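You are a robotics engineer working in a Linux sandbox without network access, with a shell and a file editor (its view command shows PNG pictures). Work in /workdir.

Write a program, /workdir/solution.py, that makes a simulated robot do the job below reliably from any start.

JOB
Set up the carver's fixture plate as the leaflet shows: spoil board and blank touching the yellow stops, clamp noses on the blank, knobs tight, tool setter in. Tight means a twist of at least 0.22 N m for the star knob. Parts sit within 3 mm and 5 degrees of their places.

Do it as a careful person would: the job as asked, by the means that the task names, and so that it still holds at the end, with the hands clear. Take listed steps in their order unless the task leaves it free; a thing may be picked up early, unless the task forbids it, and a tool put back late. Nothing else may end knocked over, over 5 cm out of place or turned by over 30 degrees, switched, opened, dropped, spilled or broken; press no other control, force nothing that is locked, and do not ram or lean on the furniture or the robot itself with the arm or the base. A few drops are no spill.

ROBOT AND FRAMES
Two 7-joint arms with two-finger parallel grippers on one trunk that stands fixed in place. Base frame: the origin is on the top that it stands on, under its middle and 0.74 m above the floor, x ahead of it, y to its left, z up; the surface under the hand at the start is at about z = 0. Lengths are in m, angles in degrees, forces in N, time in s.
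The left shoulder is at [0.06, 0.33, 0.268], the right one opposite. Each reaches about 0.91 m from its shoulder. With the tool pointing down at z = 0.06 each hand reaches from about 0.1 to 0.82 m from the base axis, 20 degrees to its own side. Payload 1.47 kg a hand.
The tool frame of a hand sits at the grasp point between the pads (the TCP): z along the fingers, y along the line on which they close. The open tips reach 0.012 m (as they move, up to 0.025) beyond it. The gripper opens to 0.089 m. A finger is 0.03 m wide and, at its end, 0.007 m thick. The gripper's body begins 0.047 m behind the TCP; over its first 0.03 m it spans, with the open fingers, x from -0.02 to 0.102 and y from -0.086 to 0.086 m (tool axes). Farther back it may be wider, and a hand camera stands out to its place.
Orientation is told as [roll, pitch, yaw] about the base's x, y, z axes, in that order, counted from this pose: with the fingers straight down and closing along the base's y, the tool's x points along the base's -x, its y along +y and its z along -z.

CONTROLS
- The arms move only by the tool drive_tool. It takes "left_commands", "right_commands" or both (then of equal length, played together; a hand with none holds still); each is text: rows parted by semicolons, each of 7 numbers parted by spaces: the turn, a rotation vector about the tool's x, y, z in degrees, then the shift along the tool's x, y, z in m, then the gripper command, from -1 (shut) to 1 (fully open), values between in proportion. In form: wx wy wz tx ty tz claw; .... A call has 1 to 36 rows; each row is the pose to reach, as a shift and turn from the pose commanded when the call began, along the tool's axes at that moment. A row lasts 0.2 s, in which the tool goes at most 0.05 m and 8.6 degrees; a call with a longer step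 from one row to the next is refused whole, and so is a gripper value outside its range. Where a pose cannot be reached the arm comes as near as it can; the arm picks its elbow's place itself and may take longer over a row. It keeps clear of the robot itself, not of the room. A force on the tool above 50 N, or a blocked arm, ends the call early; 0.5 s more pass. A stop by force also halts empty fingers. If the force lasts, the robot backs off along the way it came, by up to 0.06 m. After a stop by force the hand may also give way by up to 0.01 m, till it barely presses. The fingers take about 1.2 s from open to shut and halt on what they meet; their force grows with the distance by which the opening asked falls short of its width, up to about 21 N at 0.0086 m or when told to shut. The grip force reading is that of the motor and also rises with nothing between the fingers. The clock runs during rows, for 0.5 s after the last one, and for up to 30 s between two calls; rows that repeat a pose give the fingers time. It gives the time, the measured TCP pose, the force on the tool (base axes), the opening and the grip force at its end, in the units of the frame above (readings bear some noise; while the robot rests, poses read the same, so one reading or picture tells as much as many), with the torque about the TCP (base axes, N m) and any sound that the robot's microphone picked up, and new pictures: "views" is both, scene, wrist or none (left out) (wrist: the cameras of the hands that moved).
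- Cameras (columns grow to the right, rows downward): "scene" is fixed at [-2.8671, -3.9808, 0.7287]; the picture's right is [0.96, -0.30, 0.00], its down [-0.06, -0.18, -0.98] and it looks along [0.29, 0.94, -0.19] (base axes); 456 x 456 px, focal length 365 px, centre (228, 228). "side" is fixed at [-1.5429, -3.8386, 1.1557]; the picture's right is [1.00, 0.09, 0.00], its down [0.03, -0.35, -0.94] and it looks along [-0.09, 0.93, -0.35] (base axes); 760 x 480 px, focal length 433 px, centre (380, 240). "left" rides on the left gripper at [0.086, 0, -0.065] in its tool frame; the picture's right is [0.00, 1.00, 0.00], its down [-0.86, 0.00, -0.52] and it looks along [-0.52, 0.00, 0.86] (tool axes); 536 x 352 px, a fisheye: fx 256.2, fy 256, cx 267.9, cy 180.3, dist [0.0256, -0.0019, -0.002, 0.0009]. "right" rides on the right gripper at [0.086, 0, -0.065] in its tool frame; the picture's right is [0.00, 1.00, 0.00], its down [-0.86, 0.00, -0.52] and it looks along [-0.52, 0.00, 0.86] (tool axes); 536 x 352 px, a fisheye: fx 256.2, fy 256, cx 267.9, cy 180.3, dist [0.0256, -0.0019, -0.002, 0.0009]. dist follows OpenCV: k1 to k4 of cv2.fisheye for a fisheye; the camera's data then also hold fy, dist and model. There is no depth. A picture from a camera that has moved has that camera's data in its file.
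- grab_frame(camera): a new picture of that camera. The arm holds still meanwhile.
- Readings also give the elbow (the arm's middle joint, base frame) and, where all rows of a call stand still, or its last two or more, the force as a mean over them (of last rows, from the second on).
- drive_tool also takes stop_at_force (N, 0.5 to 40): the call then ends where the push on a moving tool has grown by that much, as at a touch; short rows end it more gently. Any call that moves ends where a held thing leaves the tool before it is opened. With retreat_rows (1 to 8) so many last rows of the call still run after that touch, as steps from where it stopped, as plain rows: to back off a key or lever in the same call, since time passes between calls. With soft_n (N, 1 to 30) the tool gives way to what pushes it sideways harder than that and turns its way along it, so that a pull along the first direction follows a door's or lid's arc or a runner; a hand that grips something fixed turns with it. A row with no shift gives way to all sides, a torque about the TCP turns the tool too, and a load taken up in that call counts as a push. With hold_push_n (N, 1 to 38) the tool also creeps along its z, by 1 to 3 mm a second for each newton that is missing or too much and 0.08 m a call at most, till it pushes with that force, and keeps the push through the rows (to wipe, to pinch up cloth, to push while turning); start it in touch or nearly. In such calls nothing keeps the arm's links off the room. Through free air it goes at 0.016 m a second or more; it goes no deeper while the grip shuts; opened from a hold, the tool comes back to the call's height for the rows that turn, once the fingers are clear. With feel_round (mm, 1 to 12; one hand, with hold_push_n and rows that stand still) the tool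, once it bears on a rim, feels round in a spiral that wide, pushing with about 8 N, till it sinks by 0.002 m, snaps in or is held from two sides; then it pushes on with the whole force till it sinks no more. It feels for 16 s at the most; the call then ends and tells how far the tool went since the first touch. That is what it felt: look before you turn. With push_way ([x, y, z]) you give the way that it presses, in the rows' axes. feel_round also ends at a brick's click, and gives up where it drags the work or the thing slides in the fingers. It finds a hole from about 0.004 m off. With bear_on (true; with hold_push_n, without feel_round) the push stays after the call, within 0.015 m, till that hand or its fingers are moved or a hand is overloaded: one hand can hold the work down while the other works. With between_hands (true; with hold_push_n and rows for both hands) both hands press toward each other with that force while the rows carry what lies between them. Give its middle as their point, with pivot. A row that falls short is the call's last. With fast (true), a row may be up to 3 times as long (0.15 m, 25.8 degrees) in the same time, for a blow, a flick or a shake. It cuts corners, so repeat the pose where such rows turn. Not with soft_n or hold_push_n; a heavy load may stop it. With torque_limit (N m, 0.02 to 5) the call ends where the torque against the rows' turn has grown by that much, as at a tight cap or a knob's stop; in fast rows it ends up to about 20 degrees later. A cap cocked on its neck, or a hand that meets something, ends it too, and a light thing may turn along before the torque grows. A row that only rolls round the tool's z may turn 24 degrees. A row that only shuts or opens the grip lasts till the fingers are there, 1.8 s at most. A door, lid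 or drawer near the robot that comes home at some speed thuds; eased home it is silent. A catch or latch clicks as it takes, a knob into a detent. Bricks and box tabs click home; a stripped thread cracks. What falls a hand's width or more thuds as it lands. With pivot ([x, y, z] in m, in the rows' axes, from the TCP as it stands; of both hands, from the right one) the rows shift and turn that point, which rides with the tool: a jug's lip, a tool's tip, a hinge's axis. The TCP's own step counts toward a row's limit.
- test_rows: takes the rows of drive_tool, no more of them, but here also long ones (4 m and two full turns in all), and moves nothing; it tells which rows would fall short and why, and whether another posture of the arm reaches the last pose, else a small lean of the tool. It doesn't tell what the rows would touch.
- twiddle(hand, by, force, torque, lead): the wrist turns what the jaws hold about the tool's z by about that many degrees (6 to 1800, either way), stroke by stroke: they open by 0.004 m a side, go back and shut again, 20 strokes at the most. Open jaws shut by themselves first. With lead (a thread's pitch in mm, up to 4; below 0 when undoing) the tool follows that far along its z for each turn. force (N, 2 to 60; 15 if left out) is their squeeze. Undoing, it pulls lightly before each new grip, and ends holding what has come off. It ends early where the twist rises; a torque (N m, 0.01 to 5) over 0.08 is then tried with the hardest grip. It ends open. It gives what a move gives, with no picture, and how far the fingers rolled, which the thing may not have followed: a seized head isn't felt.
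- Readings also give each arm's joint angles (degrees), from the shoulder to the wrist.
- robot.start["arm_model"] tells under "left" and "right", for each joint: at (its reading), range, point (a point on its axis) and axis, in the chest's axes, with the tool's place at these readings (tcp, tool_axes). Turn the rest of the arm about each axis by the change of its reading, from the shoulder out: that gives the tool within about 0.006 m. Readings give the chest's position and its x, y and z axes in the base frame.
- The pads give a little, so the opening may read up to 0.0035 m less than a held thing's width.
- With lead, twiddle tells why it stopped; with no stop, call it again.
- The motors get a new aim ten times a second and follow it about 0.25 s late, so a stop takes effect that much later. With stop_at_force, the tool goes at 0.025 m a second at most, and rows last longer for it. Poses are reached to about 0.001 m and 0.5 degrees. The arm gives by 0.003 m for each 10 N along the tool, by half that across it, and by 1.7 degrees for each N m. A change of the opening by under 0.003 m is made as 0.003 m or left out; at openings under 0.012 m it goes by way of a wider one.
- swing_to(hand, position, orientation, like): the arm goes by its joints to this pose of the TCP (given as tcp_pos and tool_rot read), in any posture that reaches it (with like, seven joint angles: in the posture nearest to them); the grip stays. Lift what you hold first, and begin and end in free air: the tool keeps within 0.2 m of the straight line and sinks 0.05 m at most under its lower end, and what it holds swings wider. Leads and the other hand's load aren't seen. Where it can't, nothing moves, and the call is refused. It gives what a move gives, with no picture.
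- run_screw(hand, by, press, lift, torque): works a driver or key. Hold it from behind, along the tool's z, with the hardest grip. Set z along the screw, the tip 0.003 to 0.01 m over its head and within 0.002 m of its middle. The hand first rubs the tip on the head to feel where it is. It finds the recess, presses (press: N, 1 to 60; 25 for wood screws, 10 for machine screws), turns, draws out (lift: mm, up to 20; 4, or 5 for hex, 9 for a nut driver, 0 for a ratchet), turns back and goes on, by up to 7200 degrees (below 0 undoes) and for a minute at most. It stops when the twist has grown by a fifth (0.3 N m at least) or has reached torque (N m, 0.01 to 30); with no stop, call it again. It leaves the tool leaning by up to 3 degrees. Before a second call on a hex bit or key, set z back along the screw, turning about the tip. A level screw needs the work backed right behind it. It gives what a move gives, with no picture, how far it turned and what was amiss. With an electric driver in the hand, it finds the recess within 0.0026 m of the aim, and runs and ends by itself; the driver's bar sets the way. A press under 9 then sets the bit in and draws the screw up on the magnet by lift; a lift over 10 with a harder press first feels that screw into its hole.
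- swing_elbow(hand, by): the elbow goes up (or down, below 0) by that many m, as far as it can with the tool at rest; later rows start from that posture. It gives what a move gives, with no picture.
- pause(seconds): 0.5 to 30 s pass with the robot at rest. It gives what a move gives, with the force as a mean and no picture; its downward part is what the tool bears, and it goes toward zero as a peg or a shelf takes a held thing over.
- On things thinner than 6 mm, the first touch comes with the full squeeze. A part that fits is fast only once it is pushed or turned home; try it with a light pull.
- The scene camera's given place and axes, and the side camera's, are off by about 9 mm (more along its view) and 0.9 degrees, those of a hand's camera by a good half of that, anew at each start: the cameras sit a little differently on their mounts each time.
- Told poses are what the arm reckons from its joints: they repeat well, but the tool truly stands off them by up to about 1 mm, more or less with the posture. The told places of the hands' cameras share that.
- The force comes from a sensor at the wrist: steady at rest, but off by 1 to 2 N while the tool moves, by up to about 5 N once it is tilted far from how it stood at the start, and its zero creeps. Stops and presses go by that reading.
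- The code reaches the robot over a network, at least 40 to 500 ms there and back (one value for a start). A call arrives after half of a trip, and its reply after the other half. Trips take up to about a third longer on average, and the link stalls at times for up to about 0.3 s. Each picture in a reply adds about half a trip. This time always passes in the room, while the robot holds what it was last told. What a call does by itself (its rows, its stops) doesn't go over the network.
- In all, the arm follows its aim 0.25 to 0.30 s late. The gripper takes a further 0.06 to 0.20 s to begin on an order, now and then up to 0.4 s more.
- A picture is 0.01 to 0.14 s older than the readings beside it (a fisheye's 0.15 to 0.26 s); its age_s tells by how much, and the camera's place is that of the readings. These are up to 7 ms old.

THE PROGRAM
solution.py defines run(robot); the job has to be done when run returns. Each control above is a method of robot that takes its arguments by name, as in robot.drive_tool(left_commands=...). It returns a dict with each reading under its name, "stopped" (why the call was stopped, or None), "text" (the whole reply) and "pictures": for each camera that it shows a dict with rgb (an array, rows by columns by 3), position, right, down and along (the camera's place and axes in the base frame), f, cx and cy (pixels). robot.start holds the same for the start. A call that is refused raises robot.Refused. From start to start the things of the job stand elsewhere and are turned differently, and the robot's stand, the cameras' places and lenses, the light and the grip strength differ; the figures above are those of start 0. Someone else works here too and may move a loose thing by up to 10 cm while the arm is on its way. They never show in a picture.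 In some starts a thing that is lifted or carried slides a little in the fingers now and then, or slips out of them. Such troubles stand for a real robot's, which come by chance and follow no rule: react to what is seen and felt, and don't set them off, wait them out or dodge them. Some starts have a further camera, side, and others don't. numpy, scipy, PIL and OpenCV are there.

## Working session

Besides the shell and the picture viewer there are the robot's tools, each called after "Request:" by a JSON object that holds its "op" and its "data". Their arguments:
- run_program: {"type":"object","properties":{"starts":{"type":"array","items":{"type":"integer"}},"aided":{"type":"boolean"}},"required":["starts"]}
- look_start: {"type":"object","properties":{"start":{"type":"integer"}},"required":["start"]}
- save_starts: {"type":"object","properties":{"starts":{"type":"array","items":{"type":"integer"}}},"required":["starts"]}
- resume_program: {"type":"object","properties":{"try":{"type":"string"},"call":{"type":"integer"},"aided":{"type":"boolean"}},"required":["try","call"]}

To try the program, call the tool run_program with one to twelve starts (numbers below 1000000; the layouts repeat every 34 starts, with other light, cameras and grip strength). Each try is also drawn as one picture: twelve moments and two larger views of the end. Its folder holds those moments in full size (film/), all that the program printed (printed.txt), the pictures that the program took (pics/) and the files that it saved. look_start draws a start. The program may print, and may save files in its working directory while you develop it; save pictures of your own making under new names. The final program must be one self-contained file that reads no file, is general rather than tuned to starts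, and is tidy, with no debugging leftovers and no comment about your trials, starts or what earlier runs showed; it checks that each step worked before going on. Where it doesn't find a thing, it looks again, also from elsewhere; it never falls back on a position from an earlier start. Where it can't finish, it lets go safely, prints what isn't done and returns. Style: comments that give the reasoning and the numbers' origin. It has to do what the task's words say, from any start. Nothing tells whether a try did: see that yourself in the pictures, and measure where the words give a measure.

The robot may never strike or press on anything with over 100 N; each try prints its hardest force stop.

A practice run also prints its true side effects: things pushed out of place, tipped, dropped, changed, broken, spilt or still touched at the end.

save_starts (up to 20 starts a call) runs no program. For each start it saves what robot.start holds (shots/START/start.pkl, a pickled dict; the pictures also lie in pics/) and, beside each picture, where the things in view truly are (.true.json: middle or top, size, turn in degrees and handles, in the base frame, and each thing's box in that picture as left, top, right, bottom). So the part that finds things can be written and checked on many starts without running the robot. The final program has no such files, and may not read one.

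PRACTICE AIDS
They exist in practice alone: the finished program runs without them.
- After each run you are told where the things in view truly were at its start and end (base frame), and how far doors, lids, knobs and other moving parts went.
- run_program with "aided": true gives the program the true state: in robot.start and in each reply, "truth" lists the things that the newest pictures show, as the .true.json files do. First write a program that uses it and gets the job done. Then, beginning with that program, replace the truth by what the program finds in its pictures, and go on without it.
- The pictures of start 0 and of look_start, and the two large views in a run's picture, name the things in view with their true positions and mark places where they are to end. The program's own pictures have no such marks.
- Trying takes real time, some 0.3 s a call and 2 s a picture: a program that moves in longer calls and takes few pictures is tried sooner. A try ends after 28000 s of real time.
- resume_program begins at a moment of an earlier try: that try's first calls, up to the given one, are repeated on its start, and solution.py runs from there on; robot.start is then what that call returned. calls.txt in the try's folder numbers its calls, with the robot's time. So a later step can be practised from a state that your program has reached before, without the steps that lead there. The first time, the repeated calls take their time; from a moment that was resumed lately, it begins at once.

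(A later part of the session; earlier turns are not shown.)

```bash
cd /workdir && cat src/d_bench.py; cat src/dev.py
```

```text
# ---------------------------------------------------------------------------- knowing the bench

# Beyond this range a pixel is wider than 1.8 mm, too coarse for a stop's outline.
SIGHT = 0.46
# How far a fitted part may seem off its place (see RESTING), and what shows of it once fitted.
SEATED = np.array([0.0002, 0.0002, 0.0001, 0.002, 0.002, 0.003])
PROUD = {STOP: STOP.looking(STOP.pieces[1:]), POST: POST.looking(POST.pieces[1:]),
         SETTER: SETTER.looking([lathe((0.016, POCKET_DEPTH), (0.016, 0.027))]),
         BLANK: BLANK.looking([slab(0.18, 0.056, STACK) - SPOIL.height * Z])}
BALL = lathe(*((np.cos(a), np.sin(a)) for a in np.radians([-75, -45, -15, 15, 45, 75]))) * 1.1


class Bench:
    """What is known of the things on the bench, and the looking that keeps it up to date."""

    def __init__(self, robot):
        self.room = Room()
        self.arms = left, right = [Arm(robot, side, self.room) for side in ("left", "right")]
        left.other, right.other = right, left
        self.uprights = np.vstack([MAST, left.chain.column, right.chain.column])
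        self.screens = [BALL * ball[3] + ball[:3] for ball in MAST]
        self.screens += [body + arm.chain.shoulder * (1, 1, 0) for body in COLUMN_BODIES for arm in self.arms]
        self.arm = left
        self.plate = None
        self.parts = []
        self.overviews = []

    def loose(self, shape):
        return [part for part in self.parts if part.shape is shape and part.place is None and part.held is None]

    def movable(self):
        return [part for shape in SHAPES if shape is not BLOCK for part in self.loose(shape)]

    def lying_on(self, part):
        """The loose parts that rest on a part or hang over it."""
        outline = np.vstack(part.bodies)
        return [other for other in self.movable() if other.middle[2] > part.middle[2] + 0.002
                and beyond(outline, apply(other.T, other.shape.skin)).min() < 0.001]

    def missing(self, shape):
        return shape.count - sum(part.shape is shape for part in self.parts)

    def set_plate(self, plate):
        self.plate = plate
        for part in self.parts:
            if part.place is not None:
                part.T = plate @ part.place

    def on_plate(self, point):
        return (abs(apply(inv(self.plate), point)[:2]) < PLATE_BODY[:, :2].max(0)).all()

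    def relief(self, without=None):
        bodies = [apply(self.plate, body) for body in (PLATE_BODY, *STUD_BODIES)]
        return Relief(bodies + [body for part in self.parts if part is not without for body in part.bodies])

    def send(self, arm, q, opening=None):
        """Bring an arm to a posture; only one arm is ever out over the bench."""
        arm.other.retire()
        self.arm = arm
        if arm.plate is not None:
            self.set_plate(arm.plate)
        if opening is not None and opening < arm.aim:
            arm.set_opening(opening)
        arm.travel(q)
        if opening is not None and opening > arm.aim:
            arm.set_opening(opening)

    def look(self):
        """A picture from where the working hand is, with all that hides the bench marked."""
        view = self.arm.picture()
        view.clear &= ~view.cover(self.screens)
        if self.room.leaflet is not None and self.arm.plate is not None:
            self.paint(view)
        return view

    def look_at(self, point, distance, arms=None, unlike=()):
        """Aim a camera at a point, from another side than those of the views in unlike."""
        tools, costs = [], []
        for yaw, pitch, further in itertools.product(range(0, 360, 30), (0, 20, -20), (0, 0.05, 0.12)):
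            tool = tool_pose((0, 0, 0), yaw, pitch)
            camera = tool @ CAMERA_MOUNT
            tool[:3, 3] = point - camera[:3, 3] - (distance + further) * camera[:3, 2]
            ray = point - np.outer(np.linspace(0.05, distance, 8), camera[:3, 2])
            tools.append(tool)
            costs.append(15 * further + 0.5 * (pitch < 0) + 2 * (min(self.room.gap(ray).min(), ball_gap(ray, self.uprights).min()) < 0.02)
                         + sum(3 * ramp(angle(camera[:2, 2], view.T[:2, 2]), 100, 20) for view in unlike))
        options = []
        for arm in arms or self.arms:
            postures, reach = arm.reach(tools, arm.opening, arm.load)
            options += [(cost + 0.6 * (arm is not self.arm), arm, q) for cost, q in zip(reach + costs, postures)]
        cost, arm, q = min(options, key=lambda option: option[0])
        if np.isinf(cost):
            raise Trouble("no camera can be aimed there")
        self.send(arm, q)
        return self.look()

    def measure_room(self):
        """Walls stand where the bench's colour ends; the leaflet stands behind the plate."""
        origin = np.array([0.3, 0, 0]) if self.plate is None else self.plate[:3, 3] * (1, 1, 0)
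        left = bench_edge(self.overviews, origin, Y, np.linspace(-0.15, 0.3, 40))
        front = bench_edge(self.overviews, origin, X, np.r_[np.linspace(-0.5, -0.3, 20), np.linspace(0.3, 0.5, 20)])
        if left is not None:
            self.room.left = origin[1] + left - 0.005
        if front is not None:
            self.room.front = origin[0] + front - 0.005
        if self.plate is not None:
            self.room.leaflet = find_leaflet(self.overviews, self.plate)

    def get_bearings(self):
        """Find the walls, the plate and the leaflet, and calibrate both hand cameras on the plate."""
        self.overviews = [arm.view() for arm in self.arms]
        self.measure_room()
        self.plate = find_plate(self.overviews)
        for y in (0.1, -0.1, 0.3, -0.3, 0.0):
            if self.plate is None:
                self.overviews.append(self.look_at(np.array([0.3, y, 0]), 0.45, unlike=self.overviews[-1:]))
                self.plate = find_plate(self.overviews[-1:])
        if self.plate is None:
            raise Trouble("the fixture plate is nowhere to be seen")
        self.measure_room()
        for arm in self.arms[::-1]:
            self.calibrate_camera(arm)
        self.measure_room()

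    def calibrate_camera(self, arm):
        """Only the last joint turns between the views, so the arm's own error stays the same."""
        for height in (0.14, 0.17, 0.2):
            tools = [tool_pose(apply(self.plate, [-0.01, 0, height]), yaw) for yaw in range(0, 360, 45)]
            postures, costs = arm.reach(tools, FULL_OPENING)
            views = []
            for roll in np.radians([-135, -45, 45, 135]) if np.isfinite(costs.min()) else ():
                self.send(arm, np.r_[postures[costs.argmin(), :6], roll])
                views.append(self.look())
            mount, plate, error = calibrate(views, self.plate)
            if error < 0.6:
                for view in self.overviews + views:
                    if view.side == arm.side:
                        view.set_mount(mount)
                arm.mount, arm.plate = mount, plate
                self.set_plate(plate)
                self.overviews += views
                return
        raise Trouble(f"the {arm.side} camera cannot make out the plate's rings")

    def annotate(self, view):
        """Mark the leaflet, what lies off the bench, and the plate with its painted rings."""
        view.clear &= ~view.cover([apply(self.room.leaflet, LEAFLET_BODY)], 2)
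        x, y, _ = view.ground(np.dstack(np.indices(view.a.shape)[::-1]), 0).transpose(2, 0, 1)
        # The plate stands in the middle of the bench's width, and the robot at its near edge.
        view.clear &= (x > -0.07) & (x < self.room.front) & (abs(y - self.plate[1, 3]) < self.room.left - self.plate[1, 3])
        self.paint(view)

    def paint(self, view):
        view.on_bench &= ~view.cover([apply(self.plate, PLATE_BODY)], 3)
        for shape in (STOP, POST, SETTER):
            rings = [apply(self.plate, lathe((radius + 0.001, 0)) + (*xy, 0)) for xy, radius, colour in RINGS if colour is shape]
            view.painted[shape] = view.cover(rings, 2)

    def levels(self, view, uv, shape):
        """The heights of the flat tops on which a part seen at a pixel may rest."""
        tops = [apply(self.plate, PLATE_BODY)]
        tops += [np.vstack(part.bodies) for part in self.parts if part.place is not None
                 or (part.shape in WOODS and shape not in WOODS and part.held is None)]
        levels = []
        for corners in sorted(tops, key=lambda corners: -corners[:, 2].max()):
            level = corners[:, 2].max()
            outside = beyond(corners, view.ground(uv, level + 0.01))
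            if outside < min(shape.radius / 2, 0.02):
                levels.append(level)
            if outside < -0.008:
                return levels
        return levels + [0]

    def sightings(self, view, colour, settled):
        """The parts of one colour that a view shows, apart from the settled ones."""
        left_over = (view.mask(colour[0]) > 0.5) & view.usable(colour[0])
        left_over &= ~view.cover([body for part in settled for body in part.bodies], 4)
        left_over = cv2.morphologyEx(left_over.astype(np.uint8), cv2.MORPH_OPEN, disc(1)) > 0
        found, patches = [], blobs(left_over, 25)
        while patches and len(found) < 4:
            patch, middle = patches.pop(0)
            distance = norm(view.ground(middle, 0.015) - view.eye)
            # Seen end on, the slimmest part still fills a sixth of its bounding circle.
            filled = patch.sum() / (np.pi * (view.focal[0] * colour[0].radius / distance) ** 2)
            if distance > SIGHT or not 0.07 < filled < 2.5:
                continue
            # Wood is told by its tint against the bench, unless the hand has just put it there.
            known = [part.shape for part in self.parts if part.shape in colour and part.handled and part not in settled
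                     and beyond(np.vstack(part.bodies), view.ground(middle, part.middle[2])) < 0]
            shape = colour[0] if colour is not WOODS else known[0] if known else view.wood_kind(patch)
            guesses = guess_poses(view, shape, patch, self.levels(view, middle, shape))
            part = Part(shape, guesses, [view]) if guesses else None
            # The plate's holes and the shade under the clamps can pass for parts, but only roughly.
            if part and part.shown_in(view) and part.misfit < (0.4 if self.on_plate(part.middle) else 0.7):
                found.append(part)
                patches += blobs(patch & ~view.cover(part.bodies, 4), 25)
        return found

    def digest(self, view, focus=None):
        """Bring the list of parts up to date with a view; focus is measured afresh in any case."""
        self.annotate(view)
        for colour in COLOURS:
            settled, open_to_change, gone = [], [], []
            for part in (part for part in self.parts if part.shape in colour):
                seen, coloured = view.agreement(part.shape, part.T)
                distance = norm(part.middle - view.eye)
                better = distance < 0.85 * part.range or len(part.views) < 2 or coloured < 0.6
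                if part.place is not None or part.held is not None:
                    settled.append(part)
                elif seen > 0.6 and coloured < 0.25 and distance < SIGHT:
                    gone.append(part)
                else:
                    (open_to_change if part is focus or (seen > 0.7 and better) else settled).append(part)
            for new in self.sightings(view, colour, settled):
                # It is a known part if it lies where that one does, or else if that one has vanished.
                same = ([part for part in open_to_change if beyond(np.vstack(part.bodies), new.middle) < 0.012]
                        or [part for part in gone if part.shape is new.shape])
                if same:
                    old = min(same, key=lambda part: norm(part.middle - new.middle))
                    old.take_in(new)
                    (gone if old in gone else open_to_change).remove(old)
                else:
                    self.parts.append(new)
            self.parts = [part for part in self.parts if part not in gone]
            for shape in colour:
                while self.missing(shape) < 0:
                    self.parts.remove(max(self.loose(shape), key=lambda part: part.misfit + part.range))

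    def astray(self, part, view):
        """Whether a view shows a fitted part off its place (None if it shows too little), and its pose there.

        A body cannot hide the part if a plane has it on one side, and part and camera on the other.
        """
        clear, own = view.clear, np.vstack([*part.bodies, view.eye])
        others = [body for other in self.parts if other is not part for body in other.bodies]
        others += [apply(self.plate, stud) for stud in STUD_BODIES]
        own = own[own[:, 2] > self.plate[2, 3] - 0.001]
        hiding = [body for body in others if not ((body.min(0) > own.max(0) - 0.001) | (body.max(0) < own.min(0) + 0.001)).any()]
        view.clear = clear & ~view.cover(hiding, 2)
        shape, verdict, T = PROUD.get(part.shape, part.shape), None, part.T
        seen, coloured = view.agreement(shape, part.T)
        if seen > 0.35 and norm(part.middle - view.eye) < 0.3:
            T, misfit = fit(shape, part.T, [view], searches=(10, 6, 3, 3))
            off, turned = norm((T - part.T)[:2, 3]), np.degrees(norm(rotation_between(T, part.T)))
            # The pose found has to suit the edges clearly better than the right one does.
            gain = fit(shape, part.T, [view], SEATED, searches=(3, 3))[1] - misfit
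            verdict = coloured < 0.3 or (gain > 0.12 and (off > 0.0025 or (shape.spin > 90 and turned > 4)))
            dev("   check", part.shape.name, f"seen {seen:.2f} col {coloured:.2f} misfit {misfit:.2f} gain {gain:.2f} off {off * 1000:.1f} turned {turned:.1f}", "ASTRAY" * int(verdict))
        view.clear = clear
        return verdict, T

    def inspect(self, part):
        """Look at a part from close by and from other sides, until its pose is beyond doubt."""
        taken = part.views[-1:]
        for _ in range(3):
            taken.append(self.look_at(part.middle, 0.2, unlike=taken))
            self.digest(taken[-1], part)
            if part not in self.parts or part.certain:
                return

    def survey(self, wanted=SHAPES, first=()):
        """Look over the bench, first from afar and then closer from other sides, until all is found."""
        y = self.plate[1, 3]
        spots = [(0.5, y + 0.33), (0.17, y + 0.33), (0.12, y), (0.52, y), (0.5, y - 0.33), (0.17, y - 0.33)]
        if self.arm.side == "right":
            spots.reverse()
        spots = [*first, *spots]
        taken = [[] for _ in spots]
        for distance in (0.33, 0.26, 0.3):
            for spot, views in zip(spots, taken):
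                if not any(self.missing(shape) for shape in wanted):
                    return
                try:
                    views.append(self.look_at(np.array([*spot[:2], 0]), distance, unlike=views))
                except Trouble as trouble:
                    print(f"Looking elsewhere: {trouble}.")
                    continue
                self.digest(views[-1])


# ======================================================================= DEV ONLY
import pickle, time, traceback, zlib
_real_run = run
LOG = []
OUT = []
import builtins
_print = builtins.print
def print(*a): OUT.append(' '.join(map(str, a)) + '\n')
def _slim(r):
    r = dict(r)
    r['pictures'] = {k: {**v, 'rgb': cv2.imencode('.png', np.asarray(v['rgb']))[1].tobytes()} for k, v in (r.get('pictures') or {}).items() if k in ('left', 'right')}
    return r
class Spy:
    def __init__(s, robot):
        s.r = robot; s.start = robot.start; s.Refused = robot.Refused
        LOG.append(('start', {}, _slim(robot.start)))
    def __getattr__(s, name):
        def f(**kw):
            try: r = getattr(s.r, name)(**kw)
            except s.Refused as e:
                LOG.append((name, kw, str(e))); print(f'[{len(LOG)-1}] REFUSED', name, e); raise
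            LOG.append((name, kw, _slim(r)))
            for k in r:
                if 'leant' in k or 'sound' in k or 'heard' in k: print(f'[{len(LOG)-1}] !!!', k, r[k] if 'leant' not in k else '')
            if name == 'swing_to':
                d = np.abs(np.array(r[kw['hand'] + '_joint angles']) - kw['like']).max()
                if d > 25: print(f'[{len(LOG)-1}] swing off by {d:.1f} deg')
            return r
        return f
def run(robot):
    t0 = time.process_time()
    try: _real_run(Spy(robot))
    except Exception: print(traceback.format_exc()[-1500:])
    pickle.dump(LOG, open('log.pkl', 'wb'))
    print(f'calls {len(LOG)} cpu {time.process_time()-t0:.0f}')
    open('dev.txt', 'w').write(''.join(OUT))
    _print(''.join(l for l in OUT if not l.startswith('[') or '!!!' in l or 'REFUSED' in l)[-1500:])
def dev(*a):
    print(f'[{len(LOG)-1}]', *[np.round(x, 4 if np.abs(x).max() < 0.7 and np.ndim(x) == 0 else 2 if np.abs(x).max() > 0.7 else 3) if isinstance(x, (float, np.ndarray)) else x for x in a])

_survey = Bench.survey
def _snap(b, *a):
    _survey(b, *a)
    if not a:
        pickle.dump(dict(plate=b.plate, room=vars(b.room), arms=[(x.mount, x.plate) for x in b.arms], parts=[(p.shape.name, p.T, p.misfit) for p in b.parts]), open('bench.pkl', 'wb'))
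        dev('surveyed; missing', {s.name: b.missing(s) for s in SHAPES if b.missing(s)})
Bench.survey = _snap
```

```bash
cd /workdir && cat src/c_motion.py
```

```text
# --------------------------------------------------------------------------------------- moving

# Apart from the leaflet, the highest thing is a knob set on its stud's tip, at 0.086 m.
CLUTTER = 0.09
HOVER = CLUTTER + 0.015
# Air to leave round the arm's links, which settle up to 0.01 m off the planned posture, and round
# the hand and the robot's own parts, whose places are known better. On its way it takes more.
AIR, CLOSE_AIR, WAY_AIR = 0.016, 0.006, 0.028
# swing_to wants this much more than drive_tool toward the mast and the other arm.
SWING_AIR = 0.01
# The robot's own guard zones have their margin built in; rows may still land 1 mm off.
GUARD_AIR = 0.002
# Joint travel left unused: elbow and wrist never pass through straight, where the arm's way is
# hard to foresee, and near the last joint's limit drive_tool would swing the elbow out instead.
JOINT_RESERVE = np.radians([(8, 8), (8, 8), (8, 8), (35, 6), (6, 6), (103, 35), (22, 22)])
# An idle arm waits folded high over its own shoulder, where the other can pass under it.
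REST = np.radians([0, -30, 0, 70, 0, 125, 0])
# A joint's weight in the length of a way: the first ones move the most.
JOINT_WEIGHTS = np.array([1, 1, 0.8, 0.8, 0.5, 0.5, 0.3])
# The right arm's links as balls, sized from the other hand's pictures; the left is its mirror image.
# Each is (joint that carries it, x, y, z from the shoulder with all joints at zero, radius).
LINK_BALLS = np.array([
    (0, 0, 0, 0, 0.066), (1, 0, 0.073, 0, 0.062), (1, 0, 0.073, 0.06, 0.06), (1, 0, 0.071, 0.113, 0.06),
    (1, 0, 0, 0.13, 0.057), (2, 0, 0, 0.19, 0.056), (2, 0.005, 0.012, 0.255, 0.057), (2, 0.052, 0.035, 0.293, 0.057),
    (3, 0.052, -0.02, 0.293, 0.056), (3, 0.052, -0.075, 0.293, 0.059), (3, 0.014, -0.075, 0.335, 0.058),
    (3, -0.025, -0.063, 0.375, 0.058), (3, -0.025, 0, 0.385, 0.056), (3, -0.025, 0, 0.44, 0.056),
    (4, -0.025, 0, 0.49, 0.055), (4, -0.025, -0.035, 0.54, 0.048), (4, -0.025, -0.054, 0.59, 0.047),
    (4, -0.025, -0.048, 0.637, 0.052), (5, -0.025, 0.016, 0.636, 0.054), (5, -0.065, 0, 0.636, 0.052),
    (6, -0.101, 0, 0.64, 0.056), (6, -0.101, 0, 0.707, 0.052)])


def hand_balls(opening):
    """The gripper and its camera as (x, y, z, radius) in the tool frame."""
    w, tip = opening / 2, tip_reach(opening)
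    pairs = [(0, w + 0.005, tip - 0.014, 0.019), (0, w + 0.012, tip - 0.046, 0.022),
             (0, min(w + 0.022, 0.06), tip - 0.08, 0.03), (0.003, 0.028, -0.075, 0.037), (0, 0.022, -0.122, 0.045)]
    single = [(-0.04, 0, -0.1, 0.03), (0.058, 0, -0.107, 0.026), (0.092, 0, -0.081, 0.029)]
    return np.array(pairs + [(x, -y, z, r) for x, y, z, r in pairs] + single)


def ball_gap(points, balls):
    """How far each point lies outside the nearest of some balls."""
    return (cdist(points.reshape(-1, 3), balls[:, :3]) - balls[:, 3]).min(1).reshape(points.shape[:-1])


def apply_each(poses, points):
    return (poses[..., :3, :3] @ points[..., None])[..., 0] + poses[..., :3, 3]


def carry(tools, points):
    """Points of the tool frame in the base frame, for each of many tool poses."""
    return points @ tools[:, :3, :3].transpose(0, 2, 1) + tools[:, None, :3, 3]


class Room:
    """What the arms keep clear of. The bench stands in a corner, with walls left and ahead.

    Until they are seen, the walls count as close and the leaflet as standing anywhere.
    """

    def __init__(self):
        self.left, self.front = 0.48, 0.66
        self.leaflet = None

    @property
    def floor(self):
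        return LEAFLET_BODY[:, 2].max() + 0.01 if self.leaflet is None else CLUTTER

    def gap(self, points):
        # The bench is 1.2 m wide; on the next one, nothing tall stands within 0.22 m of it.
        gaps = [self.left - points[..., 1], self.front - points[..., 0], points[..., 1] - self.left + 1.42]
        if self.leaflet is not None:
            local = apply(inv(self.leaflet), points)
            gaps.append((local @ LEAFLET_FACES[:, :3].T + LEAFLET_FACES[:, 3]).max(-1))
        return np.min(gaps, 0)


class Chain:
    """An arm's kinematics, for many postures (radians) at once."""

    def __init__(self, start, side):
        model = start["arm_model"][side]
        chest = pose(Rotation.from_matrix(np.transpose(start["chest axes"])).as_matrix(), start["chest position"])
        self.told = np.radians(model["at"])
        self.limits = np.radians(model["range"]) + JOINT_RESERVE * (1, -1)
        self.points = apply(chest, model["point"])
        self.axes = unit(np.array(model["axis"]) @ chest[:3, :3].T)
        self.tool = chest @ pose(Rotation.from_matrix(np.transpose(model["tool_axes"])).as_matrix(), model["tcp"])
        self.shoulder = self.points[0]
        self.column = COLUMN + (*self.shoulder[:2], 0, 0)
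        self.handed = np.sign(self.axes[0, 2])
        self.carriers = LINK_BALLS[:, 0].astype(int)
        upright = self.shoulder + LINK_BALLS[:, 1:4] * (1, self.handed, 1)
        self.middles = apply_each(inv(self.moves(np.zeros((1, 7)))[0, self.carriers]), upright)

    def moves(self, q):
        """How each link has moved from the posture for which the model was told."""
        K = np.cross(np.eye(3), self.axes[:, None])
        change = (q - self.told)[..., None, None]
        moves = np.tile(np.eye(4), (len(q), 7, 1, 1))
        moves[..., :3, :3] += np.sin(change) * K + (1 - np.cos(change)) * (K @ K)
        moves[..., :3, 3] = self.points - apply_each(moves, self.points)
        for joint in range(1, 7):
            moves[:, joint] = moves[:, joint - 1] @ moves[:, joint]
        return moves

    def forward(self, q):
        """The tool poses, and a point on and the direction of each joint's axis."""
        moves = self.moves(q)
        points = apply_each(moves, self.points)
        return moves[:, 6] @ self.tool, points, apply_each(moves, self.points + self.axes) - points

    def solve(self, targets, q):
        """The postures nearest to q that reach the targets, as drive_tool picks them, and which do."""
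        q, todo = q.copy(), np.arange(len(q))
        for _ in range(25):
            tools, points, axes = self.forward(q[todo])
            turns = Rotation.from_matrix(targets[todo, :3, :3] @ tools[:, :3, :3].transpose(0, 2, 1)).as_rotvec()
            error = np.hstack([targets[todo, :3, 3] - tools[:, :3, 3], 0.3 * turns])
            J = np.concatenate([np.cross(axes, tools[:, None, :3, 3] - points), 0.3 * axes], 2)
            step = (J @ np.linalg.solve(J.transpose(0, 2, 1) @ J + 2e-4 * np.eye(6), error[..., None]))[..., 0]
            q[todo] += step / np.maximum(1, abs(step).max(1, keepdims=True) / 0.35)
            todo = todo[abs(error).max(1) > 2e-4]
            if not len(todo):
                break
        return q, ~np.isin(np.arange(len(q)), todo)

    def postures(self, targets):
        """All postures for each target, with the number of the target that each one reaches.

        With the last joint given, the wrist's place is known; that fixes the elbow's bend, and the
        rest follows in closed form, twice for the wrist and twice again for the shoulder.
        """
        def about(axis, angles):
            return Rotation.from_rotvec(np.outer(angles, axis)).as_matrix()

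        def seen_from(R, v):
            return (v[..., None, :] @ R)[:, 0]

        (tool,), (points,), _ = self.forward(np.zeros((1, 7)))
        upper, fore, hand = np.diff([points[1], points[3], points[5], tool[:3, 3]], axis=0)
        choices = itertools.product(range(len(targets)), np.linspace(*self.limits[6], 42)[1:-1], (1, -1))
        which, q7, branch = np.array(list(choices)).T
        which, twist = which.astype(int), self.handed * Z
        R6 = targets[which, :3, :3] @ tool[:3, :3].T @ about(twist, -q7)
        wrist = targets[which, :3, 3] - R6 @ hand - self.shoulder
        bend = ((wrist ** 2).sum(1) - upper @ upper - fore @ fore) / (2 * norm(upper) * norm(fore))
        q4 = np.radians(angle(upper, fore)) + np.arccos(np.clip(bend, -1, 1))
        in4, in6 = seen_from(about(Y, q4), upper) + fore, seen_from(R6, wrist)
        lean = in4[:, 2] / np.hypot(in6[:, 0], in6[:, 2])
        q6 = np.arctan2(-in6[:, 0], in6[:, 2]) + branch * np.arccos(np.clip(lean, -1, 1))
        R5 = R6 @ about(Y, -q6)
        in5 = seen_from(R5, wrist) * np.sign(in4[:, :1])
        q5 = self.handed * np.arctan2(-in5[:, 1], in5[:, 0])
        R3 = R5 @ about(twist, -q5) @ about(Y, -q4)
        q1, q3 = self.handed * np.arctan2([R3[:, 1, 2], R3[:, 2, 1]], [R3[:, 0, 2], -R3[:, 2, 0]])
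        q = np.c_[q1, np.arccos(np.clip(R3[:, 2, 2], -1, 1)), q3, q4, q5, q6, q7]
        q = np.vstack([q, q * (1, -1, 1, 1, 1, 1, 1) + (np.pi, 0, np.pi, 0, 0, 0, 0)])
        q = (q + np.pi) % (2 * np.pi) - np.pi
        keep = np.tile((abs(bend) < 1) & (abs(lean) < 1), 2) & self.allows(q)
        return q[keep], np.tile(which, 2)[keep]

    def guard_gap(self, points):
        """How far points lie outside the zone round this arm's column that the robot keeps its hands out of.

        By test_rows it is 0.068 m in radius, and set forward by 17 mm at the foot and 7 mm higher up.
        """
        x, y, z = np.moveaxis(points - self.shoulder * (1, 1, 0), -1, 0)
        return np.hypot(x - np.where(z < 0.095, 0.017, 0.007), y) - 0.068 + np.maximum(z - 0.19, 0)

    def allows(self, q):
        return ((q > self.limits[:, 0]) & (q < self.limits[:, 1])).all(1)

    def balls(self, q, hand):
        """The tool poses, and the middles and radii of the links' balls followed by the hand's."""
        moves = self.moves(q)
        tools = moves[:, 6] @ self.tool
        middles = np.concatenate([apply_each(moves[:, self.carriers], self.middles), carry(tools, hand[:, :3])], 1)
        return tools, middles, np.r_[LINK_BALLS[:, 4], hand[:, 3]]


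class Arm:
    """One arm with its hand and camera. load: the held part's corners in the tool frame."""

    def __init__(self, robot, side, room):
        self.robot, self.side, self.room = robot, side, room
        self.chain = Chain(robot.start, side)
        self.other = None
        self.mount, self.plate = CAMERA_MOUNT, None
        self.tint = bench_tint(np.asarray(robot.start["pictures"][side]["rgb"]))
        self.aim, self.load = FULL_OPENING, NO_LOAD
        self.tried, self.shunned = self.chain.told, []
        self.dice = np.random.default_rng(0)
        self.read(robot.start)

    def read(self, reply):
        rotation = Rotation.from_euler("xyz", reply[self.side + "_tool_rot"], degrees=True).as_matrix()
        self.T = pose(rotation, reply[self.side + "_tcp_pos"]) @ TOOL_DOWN
        self.q = np.radians(reply[self.side + "_joint angles"])
        self.opening = reply[self.side + "_opening"]
        self.force = np.array(reply[self.side + "_force"])
        self.reply = reply

    def call(self, control, **arguments):
        """Use one of the robot's controls; tells why it was stopped, if it was."""
        try:
            self.read(getattr(self.robot, control)(**arguments))
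        except self.robot.Refused as refusal:
            raise Trouble(f"{control} was refused: {refusal}") from None
        return self.reply["stopped"]

    def rows(self, poses):
        """Rows count from the measured pose, so the servo's steady error cancels out."""
        steps = [inv(self.T) @ T for T in poses]
        rows = [(*Rotation.from_matrix(step[:3, :3]).as_rotvec(degrees=True), *step[:3, 3], 2 * self.aim / FULL_OPENING - 1)
                for step in steps]
        return {self.side + "_commands": "; ".join(" ".join(f"{value:.5f}" for value in row) for row in rows)}

    def can_drive(self, poses):
        return "fall short" not in self.robot.test_rows(**self.rows(poses))["text"]

    def drive(self, poses, views="none", **options):
        """Go through poses, one a row."""
        for first in range(0, len(poses), 36):
            stopped = self.call("drive_tool", **self.rows(poses[first:first + 36]), views=views, **options)
            if stopped:
                return stopped
        return None

    def move(self, target, step=0.04, start=None, **options):
        """Go straight to a pose; start: where the line begins, if the tool stands a little off it."""
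        return self.drive(line(self.T if start is None else start, target, step), **options)

    def set_opening(self, opening):
        self.aim = float(np.clip(opening, 0, FULL_OPENING))
        self.drive([self.T] * 2)

    def picture(self):
        """Two still rows first, because a picture is up to 0.26 s older than the readings."""
        self.drive([self.T] * 2, views="wrist")
        if self.side not in self.reply["pictures"]:
            self.call("grab_frame", camera=self.side)
        return self.view()

    def view(self):
        view = View(self.reply["pictures"][self.side], self.side, self.T, self.mount, self.tint)
        view.clear &= ~view.cover([apply(self.T, box(*size)) for size in hand_boxes(self.opening)[:9]], 2)
        return view

    def clearance(self, q, opening, load, other_q, aloft=True):
        """The least air round the arm in each posture; aloft: also under the hand and its load."""
        hand = hand_balls(opening)
        if len(load):
            # Five balls along the load's longest extent.
            middle = load.mean(0)
            along = np.linalg.svd(load - middle, full_matrices=False)[2][0]
            reach = (load - middle) @ along
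            girth = norm(load - middle - np.outer(reach, along), axis=1).max()
            spots = middle + np.outer(np.linspace(-1, 1, 5) * max(abs(reach).max() - girth / 2, 0), along)
            hand = np.vstack([hand, np.c_[spots, np.full(5, girth)]])
        tools, middles, radii = self.chain.balls(q, hand)
        _, theirs, their_radii = self.other.chain.balls(other_q[None], hand_balls(FULL_OPENING))
        robot = np.vstack([MAST, self.other.chain.column, np.c_[theirs[0], their_radii]])
        # Links can meet only if three or more joints lie between them.
        carriers = np.r_[self.chain.carriers, np.full(len(hand), 7)]
        near, far = np.nonzero(carriers[:, None] + 3 <= carriers)
        apart = [ball_gap(middles, robot) - radii - SWING_AIR * aloft,
                 (ball_gap(middles, self.chain.column) - radii)[:, carriers > 2],
                 norm(middles[:, near] - middles[:, far], axis=2) - radii[near] - radii[far]]
        shell = carry(tools, np.vstack([hand_shell(round(opening, 2)), load]))
        gaps = [gap + AIR - CLOSE_AIR for gap in (*apart, self.room.gap(shell))]
        gaps += [arm.chain.guard_gap(shell[:, :len(shell[0]) - len(load)]) + AIR - GUARD_AIR for arm in (self, self.other)]
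        gaps += [(self.room.gap(middles) - radii)[:, (carriers > 0) & (carriers < 7)],
                 (middles[..., 2] - radii - self.room.floor + WAY_AIR)[:, (carriers > 1) & (carriers < 6)]]
        if aloft:
            gaps.append(shell[..., 2] - self.room.floor + WAY_AIR)
        return np.min([gap.reshape(len(q), -1).min(1) for gap in gaps], 0)

    def reach(self, tools, opening, load=NO_LOAD):
        """For each tool pose, the best posture to come straight down on it from, and its cost.

        The cost is infinite where there is none. The other arm is taken to be at rest.
        """
        tools = np.array(tools)
        best, costs = np.zeros((len(tools), 7)), np.full(len(tools), np.inf)
        lifts = np.maximum(HOVER - carry(tools, np.vstack([hand_corners(opening), load]))[..., 2].min(1), 0)
        q, which = self.chain.postures(tools)
        # Prefer a plain posture near the present one, not stretched, with the last joint well in range.
        cost = (0.12 * norm((q - self.q) * JOINT_WEIGHTS, axis=1) + 0.25 * abs(q[:, 2]) + 0.25 * abs(q[:, 4])
                + 0.4 * ramp(abs(q[:, 6]), 2.0, 2.7) + 0.5 * ramp(q[:, 3], 0.9, 0.5))
        # Each target's postures are tried from the cheapest on, four at a time.
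        order = np.lexsort((cost, which))
        rank = np.arange(len(q)) - np.searchsorted(which[order], which[order])
        for batch in range(12):
            trying = order[(rank // 4 == batch) & (cost[order] < costs[which[order]])]
            posture, air = q[trying], np.full(len(trying), np.inf)
            for share in (0, 0.5, 1):
                if len(trying):
                    raised = tools[which[trying]]
                    raised[:, 2, 3] += share * lifts[which[trying]]
                    posture, reached = self.chain.solve(raised, posture)
                    air = np.minimum(air, self.clearance(posture, opening, load, REST, aloft=share == 1))
                    keep = reached & self.chain.allows(posture) & (air > AIR)
                    trying, posture, air = trying[keep], posture[keep], air[keep]
            totals = cost[trying] + 0.6 * ramp(air, WAY_AIR, AIR)
            for shunned in self.shunned:
                totals += ramp(norm(posture - shunned, axis=1), 0.5, 0.2)
            for n, above, total in zip(which[trying], posture, totals):
                if total < costs[n]:
                    best[n], costs[n] = above, total
        return best, costs

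    def route(self, goal):
        """Postures that lead to the goal by straight joint moves, from a lazily checked road map."""
        def air(q):
            return self.clearance(q, self.opening, self.load, self.other.q)

        def tilt(q):
            return np.degrees(np.arccos(np.clip(-self.chain.forward(q)[0][:, 2, 2], -1, 1)))

        def free(q):
            """Near the ends, which may be tight, less air has to do."""
            needed = (at_ends - 0.003 + 0.025 * cdist(q * JOINT_WEIGHTS, nodes[:2] * JOINT_WEIGHTS)).min(1)
            return (air(q) > np.minimum(needed, WAY_AIR)) & (tilt(q) < most_tilt)

        nodes, verdicts = np.array([self.q, goal]), {}
        # swing_to keeps to the posture asked for only while the tool points more or less down.
        at_ends, most_tilt = air(nodes), max(45, tilt(nodes).max() + 5)
        for spread in (None, 0, 0.25, 0.5, 0.9):
            if spread is not None:
                q = np.linspace(self.q, goal, 7).repeat(8, 0) + self.dice.normal(0, spread, (56, 7))
                raised = self.chain.forward(q)[0]
                raised[:, 2, 3] += np.tile(np.linspace(0.02, 0.23, 8), 7)
                raised[:, :3, :3] = Rotation.from_rotvec(np.cross(Z, raised[:, :3, 2])).as_matrix() @ raised[:, :3, :3]
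                q = self.chain.solve(raised, q)[0]
                nodes = np.vstack([nodes, q[self.chain.allows(q) & free(q)]])
            # Every further leg costs a halt; a length of zero means that there is no leg.
            lengths = cdist(nodes * JOINT_WEIGHTS, nodes * JOINT_WEIGHTS) + 0.3
            for _ in range(120):
                for leg in [leg for leg, fine in verdicts.items() if not fine]:
                    lengths[leg] = 0
                before = dijkstra(lengths, indices=0, return_predecessors=True)[1]
                way = [1]
                while way[0] > 0:
                    way.insert(0, before[way[0]])
                if way[0] < 0:
                    break
                for a, b in zip(way, way[1:]):
                    if (a, b) not in verdicts:
                        steps = 3 + int(norm((nodes[a] - nodes[b]) * JOINT_WEIGHTS) / 0.04)
                        verdicts[a, b] = free(np.linspace(nodes[a], nodes[b], steps)).all()
                if all(verdicts[leg] for leg in zip(way, way[1:])):
                    return nodes[way[1:]]
        raise Trouble(f"the {self.side} arm finds no free way")

    def rise(self):
        """Go straight up until the hand and its load are above everything on the bench.

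        If the robot's guard holds it down, it first backs out the way the fingers point.
        """
        for back in (0, 0.008, 0.016, 0.016):
            short = HOVER - apply(self.T, np.vstack([hand_corners(self.opening), self.load]))[:, 2].min()
            if short < 0.008:
                return None
            start = self.T @ shift(-back * Z)
            stopped = self.drive([start] * bool(back) + line(start, shift(short * Z) @ start, 0.025))
            if stopped:
                return stopped
        return "it cannot rise"

    def swing(self, q):
        """swing_to moves all joints evenly unless the tool strays 0.2 m or sinks 0.05 m; then halve."""
        tools = self.chain.forward(np.linspace(self.q, q, 15))[0]
        path = tools[:, :3, 3]
        if norm(path - np.linspace(path[0], path[-1], 15), axis=1).max() > 0.15 or path[:, 2].min() < path[[0, -1], 2].min() - 0.035:
            return self.swing((self.q + q) / 2) or self.swing(q)
        angles = Rotation.from_matrix((tools[-1] @ TOOL_DOWN)[:3, :3]).as_euler("xyz", degrees=True)
        try:
            return self.call("swing_to", hand=self.side, position=path[-1].tolist(), orientation=angles.tolist(),
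                             like=np.degrees(q).tolist())
        except Trouble:
            # drive_tool can follow the same way, if the postures that it will pick are free too.
            rows = [T for a, b in zip(tools, tools[1:]) for T in line(a, b, 0.03)]
            postures = np.vstack(list(itertools.accumulate(rows, lambda q, T: self.chain.solve(T[None], q)[0], initial=self.q[None])))
            air = self.clearance(postures, self.opening, self.load, self.other.q)
            if air.min() < min(air[0] - 0.003, AIR) or not self.chain.allows(postures[-1:]):
                raise
            return self.drive(rows)

    def travel(self, goal):
        """Go to a posture above the bench's clutter."""
        self.tried = goal
        stopped = self.rise()
        if not stopped and abs(goal - self.q).max() > 0.01:
            for q in self.route(goal):
                stopped = stopped or self.swing(q)
        if stopped:
            raise Trouble(f"the {self.side} arm was stopped on its way: {stopped}")

    def retire(self):
        if abs(self.q - REST).max() > 0.15:
            self.travel(REST)


def line(start, end, step):
    """Poses from start to end, at most step and 7 degrees apart."""
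    count = int(max(norm(end[:3, 3] - start[:3, 3]) / step, np.degrees(norm(rotation_between(start, end))) / 7)) + 1
    return [blend(start, end, (n + 1) / count) for n in range(count)]


class Relief:
    """The heights of things on the bench on a 1 mm grid, widened by each of several margins."""
    CORNER = np.array([-0.15, -0.85])
    MARGINS = (1, 2, 3, 5, 8, 12)

    def __init__(self, bodies):
        # Heights are stored in half millimetres.
        self.height = np.zeros((1700, 1000), np.uint8)
        for corners in sorted(bodies, key=lambda corners: corners[:, 2].max()):
            rim = cv2.convexHull(np.round((corners[:, :2] - self.CORNER) * 8000).astype(np.int32))
            cv2.fillConvexPoly(self.height, rim, min(round(corners[:, 2].max() * 2000), 255), shift=3)
        self.widened = np.stack([cv2.dilate(self.height, disc(margin)) for margin in self.MARGINS], 2)

    def cells(self, points):
        cells = np.clip(np.round((points[..., :2] - self.CORNER) * 1000).astype(int), 0, (999, 1699))
        return cells[..., 1], cells[..., 0]

    def margin(self, points):
        """The widest margin (m) with which points can come straight down to where they are."""
        points = points[points[:, 2] < CLUTTER + 0.005]
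        fits = (self.widened[self.cells(points)] / 2000 + 0.0008 < points[:, 2:]).all(0)
        return max(np.compress(fits, self.MARGINS), default=0) / 1000
```

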